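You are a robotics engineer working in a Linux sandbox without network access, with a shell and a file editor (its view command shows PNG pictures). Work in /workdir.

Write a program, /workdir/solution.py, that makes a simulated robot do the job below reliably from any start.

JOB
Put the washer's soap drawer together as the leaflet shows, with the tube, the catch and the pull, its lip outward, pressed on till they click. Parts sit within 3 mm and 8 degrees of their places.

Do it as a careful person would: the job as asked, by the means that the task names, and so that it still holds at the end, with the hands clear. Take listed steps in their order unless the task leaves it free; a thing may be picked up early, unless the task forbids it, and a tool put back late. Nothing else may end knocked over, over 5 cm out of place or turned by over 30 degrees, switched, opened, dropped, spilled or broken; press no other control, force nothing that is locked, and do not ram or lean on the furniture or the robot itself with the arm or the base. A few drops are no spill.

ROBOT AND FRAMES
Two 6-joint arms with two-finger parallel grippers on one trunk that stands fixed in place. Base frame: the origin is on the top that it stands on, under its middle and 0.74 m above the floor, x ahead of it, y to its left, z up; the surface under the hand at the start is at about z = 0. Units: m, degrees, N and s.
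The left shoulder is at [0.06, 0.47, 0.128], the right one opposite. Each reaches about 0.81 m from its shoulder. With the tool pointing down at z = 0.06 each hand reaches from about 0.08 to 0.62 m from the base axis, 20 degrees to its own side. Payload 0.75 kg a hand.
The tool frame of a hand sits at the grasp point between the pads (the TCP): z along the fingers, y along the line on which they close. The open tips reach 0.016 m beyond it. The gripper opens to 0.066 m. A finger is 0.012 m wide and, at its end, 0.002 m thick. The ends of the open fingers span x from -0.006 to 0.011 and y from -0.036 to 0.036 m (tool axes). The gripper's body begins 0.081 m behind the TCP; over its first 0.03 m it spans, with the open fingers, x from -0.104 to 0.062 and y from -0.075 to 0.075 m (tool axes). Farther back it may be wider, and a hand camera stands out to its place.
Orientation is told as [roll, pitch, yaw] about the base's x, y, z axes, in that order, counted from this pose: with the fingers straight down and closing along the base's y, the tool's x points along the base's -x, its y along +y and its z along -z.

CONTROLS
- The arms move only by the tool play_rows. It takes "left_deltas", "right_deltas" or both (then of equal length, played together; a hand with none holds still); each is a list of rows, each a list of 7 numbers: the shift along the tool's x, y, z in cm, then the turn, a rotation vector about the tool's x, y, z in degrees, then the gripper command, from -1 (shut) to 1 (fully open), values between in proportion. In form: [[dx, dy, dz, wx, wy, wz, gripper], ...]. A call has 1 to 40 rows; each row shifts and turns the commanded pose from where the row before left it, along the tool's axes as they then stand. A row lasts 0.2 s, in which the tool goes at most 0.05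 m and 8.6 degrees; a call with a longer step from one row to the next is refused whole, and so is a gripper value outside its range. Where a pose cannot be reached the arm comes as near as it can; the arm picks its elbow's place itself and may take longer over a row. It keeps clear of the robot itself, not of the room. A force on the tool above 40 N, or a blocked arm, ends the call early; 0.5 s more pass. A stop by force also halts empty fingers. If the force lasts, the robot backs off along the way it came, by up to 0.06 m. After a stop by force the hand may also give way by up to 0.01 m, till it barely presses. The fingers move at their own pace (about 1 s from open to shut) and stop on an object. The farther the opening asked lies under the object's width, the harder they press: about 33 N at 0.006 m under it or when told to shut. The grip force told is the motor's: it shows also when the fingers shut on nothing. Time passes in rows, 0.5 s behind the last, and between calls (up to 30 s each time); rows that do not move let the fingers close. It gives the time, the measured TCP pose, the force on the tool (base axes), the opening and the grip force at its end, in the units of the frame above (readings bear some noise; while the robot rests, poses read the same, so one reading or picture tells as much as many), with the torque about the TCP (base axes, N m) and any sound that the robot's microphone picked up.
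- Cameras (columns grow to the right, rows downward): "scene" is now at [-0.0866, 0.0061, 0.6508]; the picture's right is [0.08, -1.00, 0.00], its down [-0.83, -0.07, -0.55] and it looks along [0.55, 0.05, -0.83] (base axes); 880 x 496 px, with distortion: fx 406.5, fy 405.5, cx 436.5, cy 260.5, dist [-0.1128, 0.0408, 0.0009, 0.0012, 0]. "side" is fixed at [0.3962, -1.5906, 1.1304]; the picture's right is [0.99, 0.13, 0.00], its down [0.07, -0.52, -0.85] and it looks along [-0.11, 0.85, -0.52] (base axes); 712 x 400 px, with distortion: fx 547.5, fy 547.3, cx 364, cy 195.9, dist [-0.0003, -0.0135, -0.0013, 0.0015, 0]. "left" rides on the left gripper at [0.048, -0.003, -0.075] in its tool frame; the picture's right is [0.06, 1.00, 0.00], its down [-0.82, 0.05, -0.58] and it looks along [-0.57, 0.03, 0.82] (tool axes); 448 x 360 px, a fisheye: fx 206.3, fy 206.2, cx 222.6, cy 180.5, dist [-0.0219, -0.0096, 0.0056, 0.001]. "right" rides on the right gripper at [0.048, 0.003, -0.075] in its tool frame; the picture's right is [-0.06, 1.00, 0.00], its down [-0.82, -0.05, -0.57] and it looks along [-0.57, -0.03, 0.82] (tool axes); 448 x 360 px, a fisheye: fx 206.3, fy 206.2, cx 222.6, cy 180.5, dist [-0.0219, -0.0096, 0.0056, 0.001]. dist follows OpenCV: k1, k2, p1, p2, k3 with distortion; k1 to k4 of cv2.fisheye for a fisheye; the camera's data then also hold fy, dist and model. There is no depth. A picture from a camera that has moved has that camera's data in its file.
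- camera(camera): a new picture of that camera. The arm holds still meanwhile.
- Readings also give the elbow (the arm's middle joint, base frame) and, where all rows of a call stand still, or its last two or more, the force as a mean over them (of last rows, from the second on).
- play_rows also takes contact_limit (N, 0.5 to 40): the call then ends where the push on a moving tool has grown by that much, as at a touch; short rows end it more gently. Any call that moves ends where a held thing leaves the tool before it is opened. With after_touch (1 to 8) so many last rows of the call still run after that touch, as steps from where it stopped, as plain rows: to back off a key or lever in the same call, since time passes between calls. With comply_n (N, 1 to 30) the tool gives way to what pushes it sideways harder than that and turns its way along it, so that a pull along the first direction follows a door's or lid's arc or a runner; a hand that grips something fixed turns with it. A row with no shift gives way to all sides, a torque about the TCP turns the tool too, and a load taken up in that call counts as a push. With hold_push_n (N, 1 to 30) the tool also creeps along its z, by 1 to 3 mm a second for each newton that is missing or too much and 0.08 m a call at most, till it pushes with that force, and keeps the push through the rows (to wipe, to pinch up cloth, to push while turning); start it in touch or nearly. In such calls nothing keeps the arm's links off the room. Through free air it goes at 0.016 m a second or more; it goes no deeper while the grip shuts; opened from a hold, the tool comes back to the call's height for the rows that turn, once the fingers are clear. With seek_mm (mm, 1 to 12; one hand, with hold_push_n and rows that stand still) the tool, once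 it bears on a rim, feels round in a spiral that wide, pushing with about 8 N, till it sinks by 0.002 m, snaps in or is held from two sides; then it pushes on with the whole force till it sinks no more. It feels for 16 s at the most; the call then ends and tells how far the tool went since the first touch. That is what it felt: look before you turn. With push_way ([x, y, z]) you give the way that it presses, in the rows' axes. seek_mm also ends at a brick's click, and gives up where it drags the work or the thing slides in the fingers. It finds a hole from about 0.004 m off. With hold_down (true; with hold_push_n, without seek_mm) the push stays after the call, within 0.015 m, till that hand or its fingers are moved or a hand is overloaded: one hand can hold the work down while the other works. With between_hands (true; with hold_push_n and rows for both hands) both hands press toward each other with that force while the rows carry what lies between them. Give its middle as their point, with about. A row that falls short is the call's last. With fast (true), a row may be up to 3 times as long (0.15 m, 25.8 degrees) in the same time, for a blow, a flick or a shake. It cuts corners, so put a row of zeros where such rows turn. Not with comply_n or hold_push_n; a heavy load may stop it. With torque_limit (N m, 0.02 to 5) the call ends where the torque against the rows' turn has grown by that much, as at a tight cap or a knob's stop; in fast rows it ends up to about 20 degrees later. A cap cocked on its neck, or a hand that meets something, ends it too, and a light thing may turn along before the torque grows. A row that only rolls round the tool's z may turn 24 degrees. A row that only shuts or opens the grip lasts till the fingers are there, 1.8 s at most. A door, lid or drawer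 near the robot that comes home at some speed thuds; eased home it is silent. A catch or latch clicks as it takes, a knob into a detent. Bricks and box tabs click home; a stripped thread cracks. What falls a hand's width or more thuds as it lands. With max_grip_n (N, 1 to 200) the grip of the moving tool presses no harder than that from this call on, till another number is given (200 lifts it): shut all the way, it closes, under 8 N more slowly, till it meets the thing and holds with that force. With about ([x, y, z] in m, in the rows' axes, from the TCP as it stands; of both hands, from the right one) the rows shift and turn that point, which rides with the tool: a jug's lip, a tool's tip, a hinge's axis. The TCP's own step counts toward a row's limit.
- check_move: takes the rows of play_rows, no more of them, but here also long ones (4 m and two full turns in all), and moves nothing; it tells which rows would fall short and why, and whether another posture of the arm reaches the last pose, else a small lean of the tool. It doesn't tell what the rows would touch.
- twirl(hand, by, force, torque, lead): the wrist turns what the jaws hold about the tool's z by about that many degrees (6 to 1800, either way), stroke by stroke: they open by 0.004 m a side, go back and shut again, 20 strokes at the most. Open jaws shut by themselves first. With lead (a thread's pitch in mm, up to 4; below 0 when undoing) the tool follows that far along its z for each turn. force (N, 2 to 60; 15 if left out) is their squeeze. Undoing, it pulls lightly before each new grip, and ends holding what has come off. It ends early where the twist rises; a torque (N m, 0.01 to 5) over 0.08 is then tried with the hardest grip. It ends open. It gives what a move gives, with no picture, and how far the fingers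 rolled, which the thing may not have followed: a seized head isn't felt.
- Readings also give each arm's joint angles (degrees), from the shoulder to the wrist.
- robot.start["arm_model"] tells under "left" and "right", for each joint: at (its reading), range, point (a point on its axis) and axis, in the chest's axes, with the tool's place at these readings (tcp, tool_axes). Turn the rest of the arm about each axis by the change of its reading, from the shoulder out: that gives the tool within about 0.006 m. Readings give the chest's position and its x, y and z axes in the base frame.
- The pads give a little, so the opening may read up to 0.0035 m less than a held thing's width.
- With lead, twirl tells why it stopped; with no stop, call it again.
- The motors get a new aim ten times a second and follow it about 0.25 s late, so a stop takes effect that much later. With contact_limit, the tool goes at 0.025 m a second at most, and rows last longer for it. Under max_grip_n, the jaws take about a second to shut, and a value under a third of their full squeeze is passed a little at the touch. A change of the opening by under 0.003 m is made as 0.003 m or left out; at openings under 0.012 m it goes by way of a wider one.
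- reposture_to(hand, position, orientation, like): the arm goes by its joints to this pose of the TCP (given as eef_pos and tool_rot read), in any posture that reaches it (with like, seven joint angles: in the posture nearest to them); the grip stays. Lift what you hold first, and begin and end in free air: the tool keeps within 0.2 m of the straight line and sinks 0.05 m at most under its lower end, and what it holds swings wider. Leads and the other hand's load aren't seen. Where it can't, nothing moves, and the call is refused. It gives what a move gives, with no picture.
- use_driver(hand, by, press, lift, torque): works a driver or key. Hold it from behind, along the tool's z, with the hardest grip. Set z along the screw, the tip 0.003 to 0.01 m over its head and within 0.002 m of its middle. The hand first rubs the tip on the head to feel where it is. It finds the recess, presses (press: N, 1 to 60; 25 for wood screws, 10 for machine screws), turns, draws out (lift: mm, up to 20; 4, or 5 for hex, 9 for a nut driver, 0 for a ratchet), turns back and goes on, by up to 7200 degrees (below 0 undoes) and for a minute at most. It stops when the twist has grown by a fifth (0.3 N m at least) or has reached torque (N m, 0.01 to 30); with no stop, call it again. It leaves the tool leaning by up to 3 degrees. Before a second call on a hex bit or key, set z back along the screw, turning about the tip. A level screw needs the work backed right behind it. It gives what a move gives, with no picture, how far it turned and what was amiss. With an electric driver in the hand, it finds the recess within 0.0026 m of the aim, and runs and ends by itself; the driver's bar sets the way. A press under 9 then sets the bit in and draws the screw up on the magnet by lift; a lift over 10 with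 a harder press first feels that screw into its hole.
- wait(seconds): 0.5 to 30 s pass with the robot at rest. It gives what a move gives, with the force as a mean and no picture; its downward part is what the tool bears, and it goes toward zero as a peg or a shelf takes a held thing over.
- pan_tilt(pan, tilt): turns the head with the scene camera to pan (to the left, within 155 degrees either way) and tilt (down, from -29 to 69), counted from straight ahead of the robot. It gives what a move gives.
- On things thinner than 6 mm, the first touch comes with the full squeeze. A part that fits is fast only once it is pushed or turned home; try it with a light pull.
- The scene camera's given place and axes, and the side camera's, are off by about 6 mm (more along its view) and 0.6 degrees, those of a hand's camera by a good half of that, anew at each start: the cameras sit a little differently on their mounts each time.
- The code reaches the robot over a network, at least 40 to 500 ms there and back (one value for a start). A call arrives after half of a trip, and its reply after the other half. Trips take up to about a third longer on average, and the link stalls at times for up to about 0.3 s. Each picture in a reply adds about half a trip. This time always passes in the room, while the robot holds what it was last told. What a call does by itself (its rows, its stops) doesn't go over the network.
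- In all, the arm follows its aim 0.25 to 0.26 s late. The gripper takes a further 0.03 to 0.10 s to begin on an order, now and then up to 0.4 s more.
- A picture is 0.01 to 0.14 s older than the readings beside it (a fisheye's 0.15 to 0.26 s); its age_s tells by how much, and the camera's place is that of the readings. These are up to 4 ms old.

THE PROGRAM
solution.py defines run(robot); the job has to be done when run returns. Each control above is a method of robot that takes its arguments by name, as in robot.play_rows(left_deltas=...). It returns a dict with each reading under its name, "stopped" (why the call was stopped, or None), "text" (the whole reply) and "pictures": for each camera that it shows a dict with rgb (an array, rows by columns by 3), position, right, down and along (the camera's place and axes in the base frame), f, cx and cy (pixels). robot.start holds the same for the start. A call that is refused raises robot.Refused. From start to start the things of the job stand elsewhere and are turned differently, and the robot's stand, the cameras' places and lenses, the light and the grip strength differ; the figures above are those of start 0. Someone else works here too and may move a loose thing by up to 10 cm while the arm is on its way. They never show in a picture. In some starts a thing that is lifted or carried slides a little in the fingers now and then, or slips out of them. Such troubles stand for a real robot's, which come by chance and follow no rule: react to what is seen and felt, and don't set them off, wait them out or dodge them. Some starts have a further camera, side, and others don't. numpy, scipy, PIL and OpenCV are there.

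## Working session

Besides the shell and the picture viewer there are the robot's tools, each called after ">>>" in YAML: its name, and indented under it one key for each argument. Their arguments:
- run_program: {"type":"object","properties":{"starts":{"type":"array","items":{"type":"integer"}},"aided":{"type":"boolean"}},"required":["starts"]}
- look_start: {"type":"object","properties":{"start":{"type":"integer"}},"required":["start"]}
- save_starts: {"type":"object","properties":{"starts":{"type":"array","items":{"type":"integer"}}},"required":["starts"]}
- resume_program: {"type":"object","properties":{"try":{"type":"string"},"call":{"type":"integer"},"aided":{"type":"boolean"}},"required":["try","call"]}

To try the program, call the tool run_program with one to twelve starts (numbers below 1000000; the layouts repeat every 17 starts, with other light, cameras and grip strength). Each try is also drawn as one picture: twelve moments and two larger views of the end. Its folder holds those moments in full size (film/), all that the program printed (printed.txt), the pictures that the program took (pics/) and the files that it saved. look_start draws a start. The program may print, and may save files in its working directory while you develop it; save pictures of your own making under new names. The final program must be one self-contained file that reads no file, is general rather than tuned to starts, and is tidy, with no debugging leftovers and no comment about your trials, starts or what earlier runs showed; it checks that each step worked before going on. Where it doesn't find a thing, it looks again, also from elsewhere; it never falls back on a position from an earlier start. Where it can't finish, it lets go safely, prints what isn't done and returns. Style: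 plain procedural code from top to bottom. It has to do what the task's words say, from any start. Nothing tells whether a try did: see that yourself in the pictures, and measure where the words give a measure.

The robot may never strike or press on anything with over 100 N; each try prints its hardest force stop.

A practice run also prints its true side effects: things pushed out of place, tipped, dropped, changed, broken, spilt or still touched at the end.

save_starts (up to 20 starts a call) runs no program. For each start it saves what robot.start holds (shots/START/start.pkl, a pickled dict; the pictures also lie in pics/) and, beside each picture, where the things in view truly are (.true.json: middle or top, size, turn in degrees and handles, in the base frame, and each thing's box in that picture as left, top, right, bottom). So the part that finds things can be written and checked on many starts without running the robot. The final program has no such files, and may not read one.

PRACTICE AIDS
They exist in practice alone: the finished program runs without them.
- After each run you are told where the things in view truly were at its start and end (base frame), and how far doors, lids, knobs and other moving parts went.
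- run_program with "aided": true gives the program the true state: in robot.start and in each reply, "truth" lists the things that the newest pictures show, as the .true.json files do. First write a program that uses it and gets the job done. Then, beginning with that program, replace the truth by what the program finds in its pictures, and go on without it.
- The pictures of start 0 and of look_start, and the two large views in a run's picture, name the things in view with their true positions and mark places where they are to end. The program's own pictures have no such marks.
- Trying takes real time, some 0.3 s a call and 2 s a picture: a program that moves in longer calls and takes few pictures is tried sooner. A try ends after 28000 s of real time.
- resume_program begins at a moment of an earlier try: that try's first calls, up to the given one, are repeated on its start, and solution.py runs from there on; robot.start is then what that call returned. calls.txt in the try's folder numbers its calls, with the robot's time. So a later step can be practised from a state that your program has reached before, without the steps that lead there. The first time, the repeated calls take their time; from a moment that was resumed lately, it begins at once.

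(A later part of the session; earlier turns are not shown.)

>>> run_program:
  starts: [1,2,4,6,9,11,12,14]
  aided: true

```text
start 1: the program ran to its end; ended at 1101 s after 509 calls; force stops 0; side effects: none; picture: runs/028_start1/film.png
truly, at the start (base frame, m): soap drawer body middle [0.19, -0.012, 0.022], turned -162.0 degrees; siphon cap middle [0.344, -0.016, 0.022], turned -70.0 degrees; softener cover middle [0.327, -0.279, 0.012], turned -85.0 degrees; liquid gate middle [0.341, 0.205, 0.033], turned -118.0 degrees; soak divider middle [0.388, 0.18, 0.033], turned -118.0 degrees; bleach cup middle [0.454, -0.027, 0.027], turned 0.0 degrees; drawer front middle [0.256, 0.292, 0.032], turned -107.0 degrees; siphon tube middle [0.335, 0.077, 0.008], turned 62.0 degrees; release catch middle [0.397, -0.196, 0.008], turned -37.0 degrees; drawer pull middle [0.135, 0.242, 0.007], turned -112.0 degrees; divider holder middle [0.365, 0.193, 0.011], turned -118.0 degrees; soap drawer leaflet middle [0.607, -0.01, 0.133], turned -88.0 degrees
truly, at the end (base frame, m): soap drawer body middle [0.214, -0.071, 0.022], turned -162.0 degrees; siphon cap middle [0.344, -0.016, 0.022], turned -70.0 degrees; softener cover middle [0.327, -0.279, 0.012], turned -85.0 degrees; liquid gate middle [0.341, 0.205, 0.033], turned -118.0 degrees; soak divider middle [0.388, 0.18, 0.033], turned -118.0 degrees; bleach cup middle [0.454, -0.027, 0.027], turned 0.0 degrees; drawer front middle [0.187, 0.016, 0.032], turned -162.0 degrees; siphon tube middle [0.335, 0.077, 0.008], turned 62.0 degrees; release catch middle [0.397, -0.196, 0.008], turned -37.0 degrees; drawer pull middle [0.186, 0.019, 0.063], turned -163.0 degrees; divider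 holder middle [0.365, 0.193, 0.011], turned -118.0 degrees
Setback with the front: the front has slipped out
Setback with the pull: the pull has slipped out
Setback with the pull: the pull has slipped out
Setback with the pull: the fingers missed the pull
The drawer is together.
real 1198 cpu 122 calls 509

start 2: the program ran to its end; ended at 863 s after 392 calls; force stops 0; side effects: none; picture: runs/028_start2/film.png
truly, at the start (base frame, m): soap drawer body middle [0.341, 0.064, 0.022], turned -67.0 degrees; siphon cap middle [0.325, -0.342, 0.022], turned 159.0 degrees; softener cover middle [0.128, -0.019, 0.012], turned -40.0 degrees; liquid gate middle [0.292, 0.238, 0.033], turned -85.0 degrees; soak divider middle [0.345, 0.243, 0.033], turned -85.0 degrees; bleach cup middle [0.297, -0.09, 0.027], turned 24.0 degrees; drawer front middle [0.107, 0.201, 0.032], turned -83.0 degrees; siphon tube middle [0.215, -0.105, 0.008], turned -130.0 degrees; release catch middle [0.047, -0.193, 0.008], turned 79.0 degrees; drawer pull middle [0.441, 0.239, 0.007], turned 114.0 degrees; divider holder middle [0.319, 0.241, 0.011], turned -85.0 degrees; soap drawer leaflet middle [0.614, 0.035, 0.133], turned -84.0 degrees
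truly, at the end (base frame, m): soap drawer body middle [0.206, 0.02, 0.022], turned -68.0 degrees; siphon cap middle [0.325, -0.342, 0.022], turned 159.0 degrees; softener cover middle [0.161, 0.002, 0.047], turned -68.0 degrees; liquid gate middle [0.216, 0.078, 0.032], turned 112.0 degrees; soak divider middle [0.202, -0.035, 0.032], turned 112.0 degrees; bleach cup middle [0.269, -0.008, 0.031], turned -67.0 degrees; drawer front middle [0.107, 0.201, 0.032], turned -83.0 degrees; siphon tube middle [0.215, -0.105, 0.008], turned -130.0 degrees; release catch middle [0.047, -0.193, 0.008], turned 79.0 degrees; drawer pull middle [0.441, 0.239, 0.007], turned 114.0 degrees; divider holder middle [0.318, 0.241, 0.011], turned -85.0 degrees
Setback with the cover: the cover has slipped out
Setback with the cup: the cup has slipped out
Setback with the cup: the cup has slipped out
Setback with the gate: the gate has slipped out
Setback with the gate: the gate has slipped out
Setback with the divider: the divider has slipped out
Setback with the divider: the divider has slipped out
The drawer is together.
real 952 cpu 171 calls 392

start 4: the program ran to its end; ended at 434 s after 182 calls; force stops 0; side effects: none; picture: runs/028_start4/film.png
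truly, at the start (base frame, m): soap drawer body middle [0.188, -0.068, 0.022], turned -61.0 degrees; siphon cap middle [0.342, 0.0, 0.022], turned -118.0 degrees; softener cover middle [0.121, -0.274, 0.012], turned 82.0 degrees; liquid gate middle [0.251, 0.137, 0.033], turned -85.0 degrees; soak divider middle [0.304, 0.142, 0.033], turned -85.0 degrees; bleach cup middle [0.417, -0.073, 0.027], turned -37.0 degrees; drawer front middle [0.183, 0.251, 0.032], turned -85.0 degrees; siphon tube middle [0.251, -0.223, 0.008], turned 40.0 degrees; release catch middle [0.374, -0.225, 0.008], turned 25.0 degrees; drawer pull middle [-0.021, 0.167, 0.007], turned 62.0 degrees; divider holder middle [0.278, 0.14, 0.011], turned -85.0 degrees; soap drawer leaflet middle [0.578, -0.053, 0.133], turned -91.0 degrees
truly, at the end (base frame, m): soap drawer body middle [0.202, -0.055, 0.022], turned -90.0 degrees; siphon cap middle [0.342, 0.0, 0.022], turned -118.0 degrees; softener cover middle [0.121, -0.274, 0.012], turned 82.0 degrees; liquid gate middle [0.251, 0.137, 0.033], turned -85.0 degrees; soak divider middle [0.304, 0.142, 0.033], turned -85.0 degrees; bleach cup middle [0.417, -0.073, 0.027], turned -37.0 degrees; drawer front middle [0.286, 0.331, 0.007], turned -87.0 degrees; siphon tube middle [0.251, -0.223, 0.008], turned 40.0 degrees; release catch middle [0.374, -0.225, 0.008], turned 25.0 degrees; drawer pull middle [-0.021, 0.167, 0.007], turned 62.0 degrees; divider holder middle [0.278, 0.14, 0.011], turned -85.0 degrees
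Setback with the front: the front has slipped out
Setback with the front: the hand is held up on its way down
Setback with the front: there is no way to get at the front
Setback with the front: there is no way to get at the front
Setback with the front: there is no way to get at the front
Setback with the front: there is no way to get at the front
Setback with the front: there is no way to get at the front
Setback with the front: there is no way to get at the front
Not in place: front, pull.
real 445 cpu 76 calls 182

start 6: the program ran to its end; ended at 657 s after 310 calls; force stops 0; side effects: none; picture: runs/028_start6/film.png
truly, at the start (base frame, m): soap drawer body middle [0.28, 0.027, 0.022], turned -8.0 degrees; siphon cap middle [0.379, -0.219, 0.022], turned -172.0 degrees; softener cover middle [0.163, -0.236, 0.012], turned 179.0 degrees; liquid gate middle [0.341, 0.239, 0.033], turned -96.0 degrees; soak divider middle [0.394, 0.233, 0.033], turned -96.0 degrees; bleach cup middle [0.413, -0.305, 0.027], turned 14.0 degrees; drawer front middle [0.115, 0.171, 0.032], turned -115.0 degrees; siphon tube middle [0.278, -0.104, 0.008], turned 165.0 degrees; release catch middle [0.433, -0.122, 0.008], turned -89.0 degrees; drawer pull middle [0.236, 0.369, 0.007], turned 141.0 degrees; divider holder middle [0.367, 0.236, 0.011], turned -96.0 degrees; soap drawer leaflet middle [0.571, 0.154, 0.133], turned -102.0 degrees
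truly, at the end (base frame, m): soap drawer body middle [0.314, 0.088, 0.022], turned -25.0 degrees; siphon cap middle [0.379, -0.219, 0.022], turned -172.0 degrees; softener cover middle [0.163, -0.236, 0.012], turned 179.0 degrees; liquid gate middle [0.341, 0.239, 0.033], turned -96.0 degrees; soak divider middle [0.394, 0.233, 0.033], turned -96.0 degrees; bleach cup middle [0.413, -0.305, 0.027], turned 14.0 degrees; drawer front middle [0.275, 0.004, 0.032], turned -25.0 degrees; siphon tube middle [0.278, -0.104, 0.008], turned 165.0 degrees; release catch middle [0.433, -0.122, 0.008], turned -89.0 degrees; drawer pull middle [0.274, 0.001, 0.063], turned -25.0 degrees; divider holder middle [0.367, 0.236, 0.011], turned -96.0 degrees
Setback with the front: the front has slipped out
Setback with the front: the front has slipped out
Setback with the pull: the pull has slipped out
Setback with the pull: the pull has slipped out
The drawer is together.
real 652 cpu 78 calls 310

start 9: the program ran to its end; ended at 4144 s after 2815 calls; force stops 0; side effects: none; picture: runs/028_start9/film.png
truly, at the start (base frame, m): soap drawer body middle [0.367, -0.059, 0.022], turned 101.0 degrees; siphon cap middle [0.177, -0.043, 0.022], turned 67.0 degrees; softener cover middle [0.04, -0.274, 0.012], turned 35.0 degrees; liquid gate middle [0.354, 0.131, 0.033], turned -93.0 degrees; soak divider middle [0.408, 0.128, 0.033], turned -93.0 degrees; bleach cup middle [0.371, -0.233, 0.027], turned -46.0 degrees; drawer front middle [0.14, 0.097, 0.032], turned -53.0 degrees; siphon tube middle [0.258, -0.282, 0.008], turned -97.0 degrees; release catch middle [0.152, -0.257, 0.008], turned -139.0 degrees; drawer pull middle [0.358, 0.361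, 0.007], turned 42.0 degrees; divider holder middle [0.381, 0.129, 0.011], turned -93.0 degrees; soap drawer leaflet middle [0.625, -0.052, 0.133], turned -94.0 degrees
truly, at the end (base frame, m): soap drawer body middle [0.31, -0.01, 0.022], turned 71.0 degrees; siphon cap middle [0.244, 0.241, 0.022], turned 104.0 degrees; softener cover middle [0.04, -0.274, 0.012], turned 35.0 degrees; liquid gate middle [0.354, 0.131, 0.033], turned -93.0 degrees; soak divider middle [0.408, 0.128, 0.033], turned -93.0 degrees; bleach cup middle [0.371, -0.233, 0.027], turned -46.0 degrees; drawer front middle [0.14, 0.097, 0.032], turned -53.0 degrees; siphon tube middle [0.278, 0.0, 0.024], turned 83.0 degrees; release catch middle [0.152, -0.257, 0.008], turned -139.0 degrees; drawer pull middle [0.358, 0.361, 0.007], turned 42.0 degrees; divider holder middle [0.381, 0.129, 0.011], turned -93.0 degrees
Setback with the cap: the cap has slipped out
Setback with the cap: the fingers missed the cap
Setback with the cap: the cap is not where it was
Setback with the cap: the fingers missed the cap
Setback with the cap: the fingers missed the cap
Setback with the cap: the fingers missed the cap
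Setback with the cap: the fingers missed the cap
Not in place: cap, catch.
real 6112 cpu 257 calls 2815

start 11: the program ran to its end; ended at 594 s after 282 calls; force stops 0; side effects: none; picture: runs/028_start11/film.png
truly, at the start (base frame, m): soap drawer body middle [0.228, 0.014, 0.022], turned -40.0 degrees; siphon cap middle [0.379, -0.172, 0.022], turned 14.0 degrees; softener cover middle [0.253, -0.248, 0.012], turned 99.0 degrees; liquid gate middle [0.271, 0.226, 0.033], turned -89.0 degrees; soak divider middle [0.324, 0.228, 0.033], turned -89.0 degrees; bleach cup middle [0.42, -0.026, 0.027], turned -51.0 degrees; drawer front middle [0.167, 0.234, 0.032], turned -110.0 degrees; siphon tube middle [0.164, -0.161, 0.008], turned -83.0 degrees; release catch middle [0.448, -0.097, 0.008], turned -52.0 degrees; drawer pull middle [0.265, 0.364, 0.007], turned -150.0 degrees; divider holder middle [0.297, 0.227, 0.011], turned -89.0 degrees; soap drawer leaflet middle [0.608, -0.103, 0.133], turned -84.0 degrees
truly, at the end (base frame, m): soap drawer body middle [0.228, 0.016, 0.022], turned -41.0 degrees; siphon cap middle [0.379, -0.172, 0.022], turned 14.0 degrees; softener cover middle [0.253, -0.248, 0.012], turned 99.0 degrees; liquid gate middle [0.271, 0.226, 0.033], turned -89.0 degrees; soak divider middle [0.324, 0.228, 0.033], turned -89.0 degrees; bleach cup middle [0.42, -0.026, 0.027], turned -51.0 degrees; drawer front middle [0.167, -0.054, 0.032], turned -41.0 degrees; siphon tube middle [0.164, -0.161, 0.008], turned -83.0 degrees; release catch middle [0.448, -0.097, 0.008], turned -52.0 degrees; drawer pull middle [0.165, -0.056, 0.063], turned -40.0 degrees; divider holder middle [0.297, 0.227,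 0.011], turned -89.0 degrees
Setback with the front: the front has slipped out
Setback with the front: the front has slipped out
Setback with the pull: the pull has slipped out
Setback with the pull: the pull has slipped out
The drawer is together.
real 612 cpu 93 calls 282

start 12: the program ran to its end; ended at 811 s after 342 calls; force stops 0; side effects: none; picture: runs/028_start12/film.png
truly, at the start (base frame, m): soap drawer body middle [0.3, 0.067, 0.022], turned -95.0 degrees; siphon cap middle [0.178, -0.264, 0.022], turned 57.0 degrees; softener cover middle [0.401, -0.129, 0.012], turned 26.0 degrees; liquid gate middle [0.355, 0.265, 0.033], turned -126.0 degrees; soak divider middle [0.399, 0.234, 0.033], turned -126.0 degrees; bleach cup middle [0.12, -0.006, 0.027], turned 47.0 degrees; drawer front middle [0.131, 0.203, 0.032], turned -89.0 degrees; siphon tube middle [0.271, -0.099, 0.008], turned 56.0 degrees; release catch middle [0.257, -0.207, 0.008], turned 89.0 degrees; drawer pull middle [0.391, 0.409, 0.007], turned 137.0 degrees; divider holder middle [0.377, 0.249, 0.011], turned -126.0 degrees; soap drawer leaflet middle [0.6, 0.002, 0.133], turned -86.0 degrees
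truly, at the end (base frame, m): soap drawer body middle [0.271, 0.052, 0.022], turned -139.0 degrees; siphon cap middle [0.178, -0.264, 0.022], turned 57.0 degrees; softener cover middle [0.401, -0.129, 0.012], turned 26.0 degrees; liquid gate middle [0.355, 0.265, 0.033], turned -126.0 degrees; soak divider middle [0.399, 0.234, 0.033], turned -126.0 degrees; bleach cup middle [0.12, -0.006, 0.027], turned 47.0 degrees; drawer front middle [0.131, 0.203, 0.032], turned -89.0 degrees; siphon tube middle [0.282, 0.02, 0.024], turned -141.0 degrees; release catch middle [0.257, -0.207, 0.008], turned 89.0 degrees; drawer pull middle [0.391, 0.409, 0.007], turned 137.0 degrees; divider holder middle [0.377, 0.249, 0.011], turned -126.0 degrees
Setback with the tube: the tube is not in its seat
Setback with the tube: the tube is not where it was
Setback with the tube: the tube is not where it was
Setback with the tube: the tube is not where it was
Setback with the tube: the tube is not where it was
Setback with the tube: the tube is not where it was
Setback with the tube: the tube is not where it was
Setback with the tube: the tube is not where it was
Not in place: tube, cap, catch.
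real 888 cpu 119 calls 342

start 14: the program ran to its end; ended at 907 s after 420 calls; force stops 0; side effects: none; picture: runs/028_start14/film.png
truly, at the start (base frame, m): soap drawer body middle [0.29, 0.039, 0.022], turned 81.0 degrees; siphon cap middle [0.079, -0.15, 0.022], turned 5.0 degrees; softener cover middle [0.407, -0.202, 0.012], turned 105.0 degrees; liquid gate middle [0.248, 0.181, 0.033], turned -85.0 degrees; soak divider middle [0.302, 0.186, 0.033], turned -85.0 degrees; bleach cup middle [0.289, -0.134, 0.027], turned -74.0 degrees; drawer front middle [0.186, 0.277, 0.032], turned -80.0 degrees; siphon tube middle [0.253, -0.262, 0.008], turned 122.0 degrees; release catch middle [0.21, -0.199, 0.008], turned 138.0 degrees; drawer pull middle [0.122, 0.16, 0.007], turned -174.0 degrees; soap drawer leaflet middle [0.584, -0.051, 0.133], turned -93.0 degrees; divider holder middle [0.275, 0.184, 0.011], turned -85.0 degrees
truly, at the end (base frame, m): soap drawer body middle [0.213, 0.013, 0.022], turned 84.0 degrees; siphon cap middle [0.079, -0.15, 0.022], turned 5.0 degrees; softener cover middle [0.407, -0.202, 0.012], turned 105.0 degrees; liquid gate middle [0.249, 0.18, 0.033], turned -85.0 degrees; soak divider middle [0.302, 0.186, 0.033], turned -85.0 degrees; bleach cup middle [0.289, -0.134, 0.027], turned -74.0 degrees; drawer front middle [0.304, 0.003, 0.032], turned 83.0 degrees; siphon tube middle [0.253, -0.262, 0.008], turned 122.0 degrees; release catch middle [0.21, -0.199, 0.008], turned 138.0 degrees; drawer pull middle [0.307, 0.002, 0.063], turned 83.0 degrees; divider holder middle [0.275, 0.184, 0.011], turned -85.0 degrees
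Setback with the front: the front has slipped out
Setback with the pull: the pull has slipped out
The drawer is together.
real 938 cpu 43 calls 420
```

```bash
cd /workdir && ls && ls runs | tail -30 && wc -l src/* && cat dev/mode.py && cat build.sh
```

```text
build.sh
dev
pics
runs
shots
solution.py
src
start0
024_start64
025_start0
026_start11
026_start14
026_start15
026_start16
026_start21
026_start22
026_start7
026_start9
027_start68
027_start69
027_start70
027_start71
027_start72
027_start73
027_start74
027_start75
027_start78
027_start81
027_start83
027_start84
028_start1
028_start11
028_start12
028_start14
028_start2
028_start4
028_start6
028_start9
    92 src/a_geometry.py
   112 src/b_shapes.py
   242 src/c_vision.py
   315 src/d_motion.py
   195 src/e_finding.py
   122 src/f_calibration.py
   292 src/g_planning.py
   289 src/h_handling.py
   155 src/i_fitting.py
   107 src/j_strays.py
   104 src/y_task.py
    71 src/z_debug.py
  2096 total
_pick, _sight_seat, _run0, _PARTS = pick, sight_seat, run, dict(PARTS)
def slip(arm, how):
    name, w = arm.load, arm.width
    note('SLIP', name, how, (inv(job.places['body']) @ true_tool(arm) @ arm.hold)[:3, 3] / MM)
    arm.load = None; set_opening(arm, w + 5 * MM); play(arm, [commanded(arm)] * 2); set_opening(arm, 0); arm.load = name
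    play(arm, [commanded(arm)])
def pick(arm, name, grip):
    _pick(arm, name, grip)
    if (name, 'lift') in _D.todo and (name not in TWO_ENDED or name in job.known):
        _D.todo.remove((name, 'lift')); t = true_tool(arm)
        if name in DIVIDERS:
            s = free_spots(name, resting(name, ON_SIDE), [arm])[0]
            travel(arm, shift(*(s - t[:3, 3])[:2]) @ t, 2)
        else:
            c = shift(*apply(t, PINCH)); p = shift(z=0.01) @ c @ turn('z', bearing(t[:, 1])) @ turn('y', _D.rng.choice([-1, 1]) * (40 if name == 'cup' else 25)) @ turn('z', -bearing(t[:, 1])) @ inv(c) @ t
            if joint_margin(arm, p) > 3 and room_for(arm, p) > 5 * MM: straight(arm, p, rest=1)
        slip(arm, 'lift')
def sight_seat(arm, near):
    _sight_seat(arm, near)
    if (arm.load, near) in _D.todo:
        _D.todo.remove((arm.load, near)); slip(arm, near)
def undone(): return [n for n in _D.parts if n not in job.done]
def run(robot):
    seed = int(abs(robot.start['left_eef_pos'][0] * 1e4 + robot.start['right_eef_pos'][1] * 1e4))
    _D.rng = np.random.default_rng(seed)
    k = int(os.environ.get('K', seed)) % 3
    _D.parts = [('front', 'pull'), ('cover', 'cup', 'gate', 'divider'), ('tube', 'cap', 'catch')][k]
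    _D.todo = [(n, 'lift') for n in _D.parts if n not in ('cover', 'tube', 'catch')] + [(n, True) for n in _D.parts]
    note('MODE', _D.parts); _run0(robot)
#!/bin/bash
# build.sh [final]
cd /workdir
if [ "$1" = final ]; then cat src/[a-y]_*.py | grep -v '#DBG' | sed 's/#FINAL //' | python -c "import sys;print(sys.stdin.read().rstrip())" > solution.py; else cat src/[a-z]_*.py > solution.py; fi
python -c "import ast;ast.parse(open('solution.py').read())" && wc -l solution.py
```

```bash
cd /workdir && cat src/a_geometry.py src/b_shapes.py src/c_vision.py
```

```text
"""Assembles the washer's soap drawer in the order of its leaflet.

The head camera finds the parts, the hand cameras measure them by fitting their shapes to the
pictures, and every part is looked at again once it is in its place.
Lengths are in metres, except in the shape tables (millimetres). Poses are 4 x 4 matrices.
"""
from types import SimpleNamespace

import cv2
import numpy as np
from scipy.optimize import least_squares
from scipy.spatial import ConvexHull
from scipy.spatial.transform import Rotation

MM = 0.001
DEG = np.pi / 180
HANDS = ('left', 'right')
UP = np.array([0.0, 0.0, 1.0])


# ---------------------------------------------------------------- poses

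def shift(x=0.0, y=0.0, z=0.0):
    pose = np.eye(4)
    pose[:3, 3] = x, y, z
    return pose


def twist(change):
    """The pose with this shift (first three numbers) and rotation vector (last three)."""
    pose = shift(*change[:3])
    pose[:3, :3] = cv2.Rodrigues(np.array(change[3:], float))[0]
    return pose


def untwist(pose):
    return np.r_[pose[:3, 3], Rotation.from_matrix(pose[:3, :3]).as_rotvec()]


def turn(axis, degrees):
    change = np.zeros(6)
    change[3 + 'xyz'.index(axis)] = degrees * DEG
    return twist(change)


def inv(pose):
    back = np.eye(4)
    back[:3, :3] = pose[:3, :3].T
    back[:3, 3] = -pose[:3, :3].T @ pose[:3, 3]
    return back


def apply(pose, points):
    return np.asarray(points) @ pose[:3, :3].T + pose[:3, 3]


def place_of(pose):
    return shift(*pose[:3, 3])


def rotation_of(pose):
    return inv(place_of(pose)) @ pose


def spun(pose, degrees):
    """The pose turned about the vertical through its own origin."""
    return place_of(pose) @ turn('z', degrees) @ rotation_of(pose)


def bearing(vector):
    return np.arctan2(vector[1], vector[0]) / DEG


def heading(pose):
    return bearing(pose[:, 0])


def between(start, end, share):
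    spin = untwist(inv(start) @ end)[3:] * share
    return shift(*((end - start)[:3, 3] * share)) @ start @ twist([0, 0, 0, *spin])


def gap(a, b):
    """Distance and angle (degrees) between two poses."""
    change = untwist(inv(a) @ b)
    return np.linalg.norm(change[:3]), np.linalg.norm(change[3:]) / DEG


def unit(vectors):
    return vectors / (np.linalg.norm(vectors, axis=-1, keepdims=True) + 1e-12)


# ---------------------------------------------------------------- shapes

def box(x0, x1, y0, y1, z0, z1):
    return np.array([[x, y, z] for x in (x0, x1) for y in (y0, y1) for z in (z0, z1)]) * MM


def slab(half_x, half_y, z0, z1):
    return box(-half_x, half_x, -half_y, half_y, z0, z1)


def post(x, y, radius, z0, z1, sides=24):
    angles = np.arange(sides) * 2 * np.pi / sides
    return np.array([[x + radius * np.cos(a), y + radius * np.sin(a), z] for z in (z0, z1) for a in angles]) * MM


def walls(half_x, half_y, height):
    x, y = half_x - 3, half_y - 3
    return [box(-half_x, -x, -half_y, half_y, 0, height), box(x, half_x, -half_y, half_y, 0, height),
            box(-x, x, -half_y, -y, 0, height), box(-x, x, y, half_y, 0, height), slab(x, y, 0, 3)]


def mirrored(solids, axis):
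    flip = np.where(np.arange(3) == 'xyz'.index(axis), -1, 1)
    return solids + [solid * flip for solid in solids]


def distance_to(shape, points):
    """How far each point is outside the shape; a lower bound near corners, negative inside."""
    return np.min([(points @ faces[:, :3].T + faces[:, 3]).max(1) for faces in shape.faces], 0)


def make_shape(solids, step=1.5):
    """A union of convex solids, with points along its edges and the two faces that meet at each."""
    shape = SimpleNamespace(solids=solids, faces=[], wires=[], step=step * MM)
    rows = []
    for corners in solids:
        hull = ConvexHull(corners)
        faces = hull.equations
        shape.faces.append(faces[np.unique(faces.round(5) + 0.0, axis=0, return_index=True)[1]])
        wire = [corners]
        for i, neighbours in enumerate(hull.neighbors):
            for k, j in enumerate(neighbours):
                if j > i and faces[i, :3] @ faces[j, :3] < 0.9995:
                    a, b = corners[np.delete(hull.simplices[i], k)]
                    count = max(1, round(np.linalg.norm(b - a) / shape.step))
                    points = a + np.outer((np.arange(count) + 0.5) / count, b - a)
                    wire.append(points)
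                    rows += [[p, (b - a) / count, faces[i, :3], faces[j, :3]] for p in points]
        shape.wires.append(np.vstack(wire))
    point, along, one, other = np.array(rows).transpose(1, 0, 2)
    cosine = (one * other).sum(1, keepdims=True)
    off_one, off_other = unit(other - cosine * one), unit(one - cosine * other)
    probes = (one - off_one, other - off_other, one + other, 2 * off_one - one / 5, 2 * off_other - other / 5)
    real = np.all([distance_to(shape, point + 0.2 * MM * probe) > 0 for probe in probes], 0)
    shape.point, shape.along = point[real], along[real]
    shape.normal = np.stack([one, other], 1)[real]
    shape.inward = -np.stack([off_one, off_other], 1)[real]
    shape.corners = np.vstack(solids)
    shape.middle = (shape.corners.min(0) + shape.corners.max(0)) / 2
    return shape


def blocks_sight(shape, eye, points, depth=1.0):
    """Whether the shape cuts the rays from the eye through the points, up to depth times their length."""
    blocked = np.zeros(len(points), bool)
    for faces in shape.faces:
        slope = (points - eye) @ faces[:, :3].T
        share = -(faces[:, :3] @ eye + faces[:, 3]) / np.where(np.abs(slope) < 1e-12, 1e-12, slope)
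        enter = np.where(slope < 0, share, 0).max(1).clip(0)
        blocked |= enter < np.where(slope >= 0, share, depth).min(1).clip(None, depth)
    return blocked


# The body's y points to its rear; the front's and the pull's y point away from their show side.
BODY = (walls(78.1, 80, 44)
        + mirrored([box(22.7, 25.7, -77, 77, 0, 44), box(48.3, 52.1, -84.5, -80, 0, 40),
                    box(42.2, 58.2, -87, -84.5, 0, 40)], 'x')
        + [box(-22.7, 22.7, -13.6, -11.6, 0, 42), box(25.7, 75.1, 25.6, 27.6, 0, 27),
           box(-13, 13, 80, 96.3, 0, 34), box(-4.4, 4.4, 85.5, 91.5, 34, 44)])
DIVIDER = [slab(23.5, 1.7, 0, 42), slab(14.9, 5.7, 42, 55.5)]
SHAPES = dict(
    body=make_shape(BODY, 3),
    tube=make_shape([post(0, 0, 7.5, 0, 39.7)]),
    cap=make_shape([post(0, 0, 12.4, 0, 43.6, 32)]),
    cover=make_shape([slab(21.5, 30.5, 0, 4.2), slab(5.7, 16.7, 4.2, 23)]),
    gate=make_shape(DIVIDER),
    divider=make_shape(DIVIDER),
    cup=make_shape(walls(23.5, 23.5, 53.7), 2),
    catch=make_shape([slab(12.9, 7.3, 0, 19.7)]),
    front=make_shape([slab(84.4, 6.9, 0, 56)] + mirrored([post(24.2, 0, 2.5, 56, 63, 12)], 'x'), 3),
    pull=make_shape([box(-42, 42, -6.7, 6.7, 0, 8), box(-42, 42, -12.6, 6.7, 8, 13.5)], 2),
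    holder=make_shape([slab(32, 45, 0, 5)] + mirrored([box(-32, 32, 19, 24.5, 5, 22),
                                                       box(-32, 32, 29.5, 35, 5, 22)], 'y'), 3),
    leaflet=make_shape([np.vstack([box(-210, 210, 0, 6, 0, 1), box(-210, 210, 134, 190, 264, 265),
                                   box(-210, 210, 189, 190, 0, 1)])], 10),
)
COLOURS = dict(body='plain', tube='plain', cap='blue', cover='blue', gate='teal', divider='plain', cup='yellow',
               catch='red', front='plain', pull='black', holder='wood', leaflet='any')

# One finger in the tool's frame, shut; its tip is at z = 16 and its middle at x = FINGER_X.
FINGER_X = 3.0
FINGER = [np.array([[FINGER_X + side * x, y, z] for side in (-1, 1) for x, y, z in
                    ((4.83, 0.18, 16), (4.83, 2.0, 16), (28.8, 6.76, -53), (19.2, 31.1, -53))]) * MM,
          box(14, 31, 7, 33, -62, -46), box(-30, 22, 3, 45, -85, -53)]
FINGERS = {side: make_shape([solid * [1, side, 1] for solid in FINGER], 3) for side in (-1, 1)}
PALM = make_shape([box(-30, 30, -75, 75, -112, -81), box(-104, -30, -25, 25, -140, -81),
                   box(30, 64, -16, 16, -112, -66), box(-45, 45, -35, 35, -230, -112)], 10)
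HAND_CORNERS = np.vstack([PALM.corners, FINGERS[-1].corners - [0, 0.02, 0], FINGERS[1].corners + [0, 0.02, 0]])
STAND = make_shape([post(0, 0, 50, 0, 110, 12), np.vstack([post(0, 0, 30, 110, 111, 12), post(-90, 0, 30, 449, 450, 12)])]
                   + mirrored([post(60, 470, 117, 0, 37, 12), post(60, 470, 77, 37, 182, 12), box(-107, 60, 408, 532, 0, 82)], 'y'), 15)


# ---------------------------------------------------------------- pictures

# Log red/green and log blue/green ratios, counted from those of a colourless thing.
MAT_TINT = np.array([-0.20, -0.20])
TINTS = dict(blue=(-0.65, 0.6), teal=(-1.15, -0.07), yellow=(0.22, -1.27), red=(1.4, -0.1), wood=(0.36, -0.36))


def picture_pose(picture):
    pose = shift(*picture['position'])
    pose[:3, :3] = Rotation.from_matrix(np.c_[picture['right'], picture['down'], picture['along']]).as_matrix()
    return pose


def make_view(picture, pose):
    """A picture with its camera's pose, its colours measured against the mat, and a mask of usable pixels."""
    rgb = picture['rgb'].astype(np.float32)
    logs = np.log(cv2.GaussianBlur(rgb, (0, 0), 0.9) + 10)
    tint = logs[..., [0, 2]] - logs[..., 1:2]
    greenish = ((tint < -0.09) & (tint > -0.5)).all(2)
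    mat = np.median(tint[greenish], 0) if greenish.sum() > 1500 else np.array([-0.19, -0.29])
    rows, columns = np.indices(rgb.shape[:2])
    free = np.zeros(rgb.shape[:2], np.uint8)
    free[4:-4, 4:-4] = 1
    if picture['model'] == 'fisheye':
        free[np.hypot(columns - picture['cx'], rows - picture['cy']) > 212] = 0
    return SimpleNamespace(lens=picture, pose=pose, free=free, rgb=cv2.GaussianBlur(rgb, (0, 0), 0.6),
                           tint=(tint - mat + MAT_TINT).astype(np.float32), maps={})


def colour_map(view, colour):
    """How surely each pixel has this colour, from 0 to 1; 'any' is whatever isn't mat."""
    if colour not in view.maps:
        if colour == 'any':
            sure = np.linalg.norm(view.tint - MAT_TINT, axis=2) / 0.14 - 0.5
        elif colour == 'plain':
            sure = 1.5 - np.linalg.norm(view.tint, axis=2) / 0.14
        elif colour == 'black':
            mat, light = 1.001 - colour_map(view, 'any'), view.rgb.mean(2)
            shade = light * cv2.blur(mat, (61, 61)) / cv2.blur(mat * light, (61, 61)).clip(1e-3)
            sure = np.maximum(colour_map(view, 'plain'), 3 - 5 * shade)
        else:
            a, b = unit(np.array(TINTS[colour]))
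            sure = (view.tint @ [a, b] - 1.6 * np.abs(view.tint @ [-b, a])) / (0.3 * np.hypot(*TINTS[colour]))
        view.maps[colour] = sure.clip(0, 1).astype(np.float32)
    return view.maps[colour]


def own_colour(view, name):
    """The colour map of a thing; the body counts together with the parts in it."""
    return colour_map(view, 'any' if name == 'body' and job.fitted else COLOURS[name])


def project(view, points):
    x, y, z = np.moveaxis(apply(inv(view.pose), points), -1, 0)
    lens, k = view.lens, view.lens['dist']
    if lens['model'] == 'fisheye':
        radius = np.hypot(x, y) + 1e-12
        angle = np.arctan2(radius, z)
        gain = angle * np.polyval([k[3], k[2], k[1], k[0], 1], angle ** 2) / radius
        u, v = x * gain, y * gain
    else:
        x, y = x / z.clip(MM), y / z.clip(MM)
        square = x * x + y * y
        gain = np.polyval([k[4], k[1], k[0], 1], square)
        u = x * gain + 2 * k[2] * x * y + k[3] * (square + 2 * x * x)
        v = y * gain + 2 * k[3] * x * y + k[2] * (square + 2 * y * y)
    return np.stack([lens['f'] * u + lens['cx'], lens['fy'] * v + lens['cy']], -1)


def sample(image, pixels, smooth=cv2.INTER_LINEAR):
    flat = pixels.reshape(-1, 2).astype(np.float32)
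    table = np.resize(flat, (len(flat) // 1000 + 1, 1000, 2))
    values = cv2.remap(image, table, None, smooth).reshape(table.size // 2, -1)
    return values[:len(flat)].reshape(pixels.shape[:-1] + image.shape[2:])


def silhouette(view, shape, pose, margin=0):
    mask = np.zeros_like(view.free)
    for wire in shape.wires:
        pixels = project(view, apply(pose, wire)).clip(-3000, 3000).round().astype(np.int32)
        cv2.fillConvexPoly(mask, cv2.convexHull(pixels), 1)
    return cv2.dilate(mask, cv2.getStructuringElement(cv2.MORPH_ELLIPSE, (2 * margin + 1,) * 2))


def without(view, things, margin=3):
    """The same view with these (shape, pose) pairs masked out."""
    free = view.free.copy()
    for shape, pose in things:
        free[silhouette(view, shape, pose, margin) > 0] = 0
    return SimpleNamespace(**{**vars(view), 'free': free})


def seen_edges(view, shape, pose, kind, screens=()):
    """Visible edge points with their picture normals, which point off the face that shows.

    kind is 'outline' (against the background), 'rim' (of high top faces) or 'all'.
    """
    eye = (inv(pose) @ view.pose)[:3, 3]
    slant = (unit(eye - shape.point)[:, None] * shape.normal).sum(2)
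    facing = slant > 0
    contour = facing[:, 0] != facing[:, 1]
    crease = (slant > 0.1).all(1) & ((shape.normal[:, 0] * shape.normal[:, 1]).sum(1) < 0.8)
    face = np.where(contour, facing[:, 1], shape.normal[:, 1, 2] > shape.normal[:, 0, 2]).astype(int)
    index = np.arange(len(face))
    keep = contour if kind == 'outline' else contour | crease
    if kind == 'rim':
        keep = keep & (shape.normal[index, face, 2] > 0.9) & (shape.point[:, 2] > 39 * MM)
    index = index[keep]
    inward = shape.inward[index, face[index]]
    if kind == 'outline':
        hidden = blocks_sight(shape, eye, shape.point[index] + 0.7 * MM * unit(shape.normal[index].sum(1)), 9.0)
    else:
        hidden = blocks_sight(shape, eye, shape.point[index] + 0.2 * MM * shape.normal[index].sum(1))
    points = apply(pose, shape.point[index])
    for screen, screen_pose in screens:
        hidden |= blocks_sight(screen, (inv(screen_pose) @ view.pose)[:3, 3], apply(inv(screen_pose), points), 0.99)
    index, inward, points = index[~hidden], inward[~hidden], points[~hidden]
    pixels = project(view, points)
    along = project(view, points + shape.along[index] @ pose[:3, :3].T) - pixels
    normal = unit(along[:, ::-1] * [-1, 1])
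    normal *= -np.sign(((project(view, points + 0.1 * MM * inward @ pose[:3, :3].T) - pixels) * normal).sum(1))[:, None]
    return SimpleNamespace(point=points, pixel=pixels, normal=normal, length=np.linalg.norm(along, axis=1),
                           contour=contour[index], free=sample(view.free, pixels, cv2.INTER_NEAREST) > 0)


def edge_offsets(image, edges, reach, sign=0):
    """Offset and strength of the best edge within reach pixels; sign 1 wants a brighter inside, -1 a darker."""
    steps = np.arange(-reach - 1, reach + 1.01, 0.5)
    line = edges.pixel[:, None] + steps[:, None] * edges.normal[:, None]
    aside = (edges.normal[:, ::-1] * [-1.2, 1.2])[:, None]
    profile = np.atleast_3d(sum(sample(image, line + k * aside, cv2.INTER_CUBIC) for k in (-1, 0, 1)) / 3)
    drop = profile[:, :-2] - profile[:, 2:]
    slope = np.where(sign * drop.sum(2) < 0, 0, np.linalg.norm(drop, axis=2))
    before, here, after, steps = slope[:, :-2], slope[:, 1:-1], slope[:, 2:], steps[2:-2]
    peaks = np.where((here >= before) & (here > after), here * np.exp(-(steps / reach) ** 2), 0)
    best = np.arange(len(peaks)), peaks.argmax(1)
    bend = np.minimum(before[best] - 2 * here[best] + after[best], -1e-6)
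    offset = steps[best[1]] + (0.25 * (before[best] - after[best]) / bend).clip(-0.5, 0.5)
    return offset, np.where(peaks[best] > 0, here[best], 0)


def pixel_rates(view, points):
    """Pixels per metre of each point's motion along the three axes."""
    pixels = project(view, points)
    return np.stack([project(view, points + 1e-5 * axis) - pixels for axis in np.eye(3)], 1) * 1e5


def solve_change(rates, offsets, weights, reach, doubt, so_far):
    """A robust least-squares step, held back by the doubt about each of its six numbers."""
    change, prior = np.zeros(6), 1 / np.square(doubt)
    for _ in range(5):
        trust = weights / (1 + ((offsets - rates @ change) / max(reach / 3, 0.5)) ** 2) ** 2
        change = np.linalg.solve((rates.T * trust) @ rates + np.diag(prior), (rates.T * trust) @ offsets - prior * so_far)
    return change


def evidence(view, name):
    """Which edges of a thing to go by, in what image, and whether their inside has to be the brighter."""
    return ('rim', view.rgb[..., [0, 2]].mean(2), 1) if name == 'body' else ('all', view.rgb, 0)


def fit_shape(views, name, pose, doubt, reaches, anchor=None, screens=(), coarse=0):
    """Moves the shape onto its edges in the views; the first `coarse` rounds go by its colour alone.

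    doubt is in mm and degrees along the anchor's axes. Returns the pose and the share of edges found.
    """
    shape = SHAPES[name]
    anchor = shift(*apply(pose, shape.middle)) if anchor is None else anchor
    doubt = np.array(doubt) * np.repeat([MM, DEG], 3)
    total, start, found = np.zeros(6), pose, 0.0
    for number, reach in enumerate(reaches):
        rows = []
        for view in views:
            by_colour = 'outline', own_colour(view, name) * 60, 1
            kind, image, sign = by_colour if number < coarse else evidence(view, name)
            edges = seen_edges(view, shape, pose, kind, screens)
            if edges.free.sum() < 8:
                continue
            offset, strength = edge_offsets(image, edges, reach, sign)
            rate = (pixel_rates(view, edges.point) * edges.normal[:, None]).sum(2) @ anchor[:3, :3]
            length = edges.length * edges.free * np.where(edges.contour | (kind == 'rim'), 1, 0.4)
            rows.append(np.c_[rate, np.cross(apply(inv(anchor), edges.point), rate), offset, strength, length])
        if not rows:
            return pose, 0.0
        rows = np.vstack(rows)
        rates, (offset, strength, length) = rows[:, :6], rows[:, 6:].T
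        change = solve_change(rates, offset, 0.6 * length * (strength / 14).clip(0, 1) ** 2, reach, doubt, total)
        total += change
        pose = anchor @ twist(total) @ inv(anchor) @ start
        found = np.average((np.abs(offset - rates @ change) < 1.2) & (strength > 4), weights=length + 1e-9)
    return pose, found


def moved_edges(view, edges, moves, count):
    """About `count` of the edge points under each shift, with their normals and their shares of the whole."""
    some = slice(None, None, max(1, len(edges.point) // count))
    pixels = edges.pixel[some] + np.einsum('ma,nak->mnk', moves, pixel_rates(view, edges.point[some]))
    weight = edges.length[some] * sample(view.free, pixels, cv2.INTER_NEAREST)
    return pixels, edges.normal[some], weight / (0.7 * weight.sum(1, keepdims=True) + 0.3 * edges.length[some].sum())


def outline_match(view, name, pose, moves, screens=()):
    """For each shift of the pose, how well the outline parts the thing's colour from its surroundings."""
    edges = seen_edges(view, SHAPES[name], pose, 'outline', screens)
    if len(edges.point) < 6:
        return np.zeros(len(moves))
    pixels, normal, share = moved_edges(view, edges, moves, 60)
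    step = normal * np.clip(np.sqrt(edges.length.sum()) / 6, 1.5, 4)
    own = own_colour(view, name)
    contrast = (sample(own, pixels - step) - 0.75 * sample(own, pixels + step)
                - 0.25 * sample(colour_map(view, 'any'), pixels + step))
    return (contrast * share).sum(1)


def edge_match(view, name, pose, moves, screens=()):
    """For each shift of the pose, how much of the thing's edges lies on steps in the picture."""
    kind, image, sign = evidence(view, name)
    edges = seen_edges(view, SHAPES[name], pose, kind, screens)
    if len(edges.point) < 6:
        return np.zeros(len(moves))
    pixels, normal, share = moved_edges(view, edges, moves, 160)
    drop = sample(image, pixels - 1.3 * normal) - sample(image, pixels + 1.3 * normal)
    return (np.tanh((drop if sign else np.linalg.norm(drop, axis=2)) / 35) * share).sum(1)


def grid(span, step):
    """Level shifts of up to span either way."""
    ticks = np.arange(-round(span / step), round(span / step) + 1) * step
    return np.array([[x, y, 0] for x in ticks for y in ticks])


def best_of(matches):
    """The (score, pose) pair with the highest score."""
    return max(matches, key=lambda match: match[0])


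def search(view, name, poses, moves, screens=(), match=outline_match):
    """The best match among the poses under any of the shifts, as (score, pose)."""
    scores = [match(view, name, pose, moves, screens) for pose in poses]
    return best_of((score.max(), shift(*moves[score.argmax()]) @ pose) for score, pose in zip(scores, poses))
```

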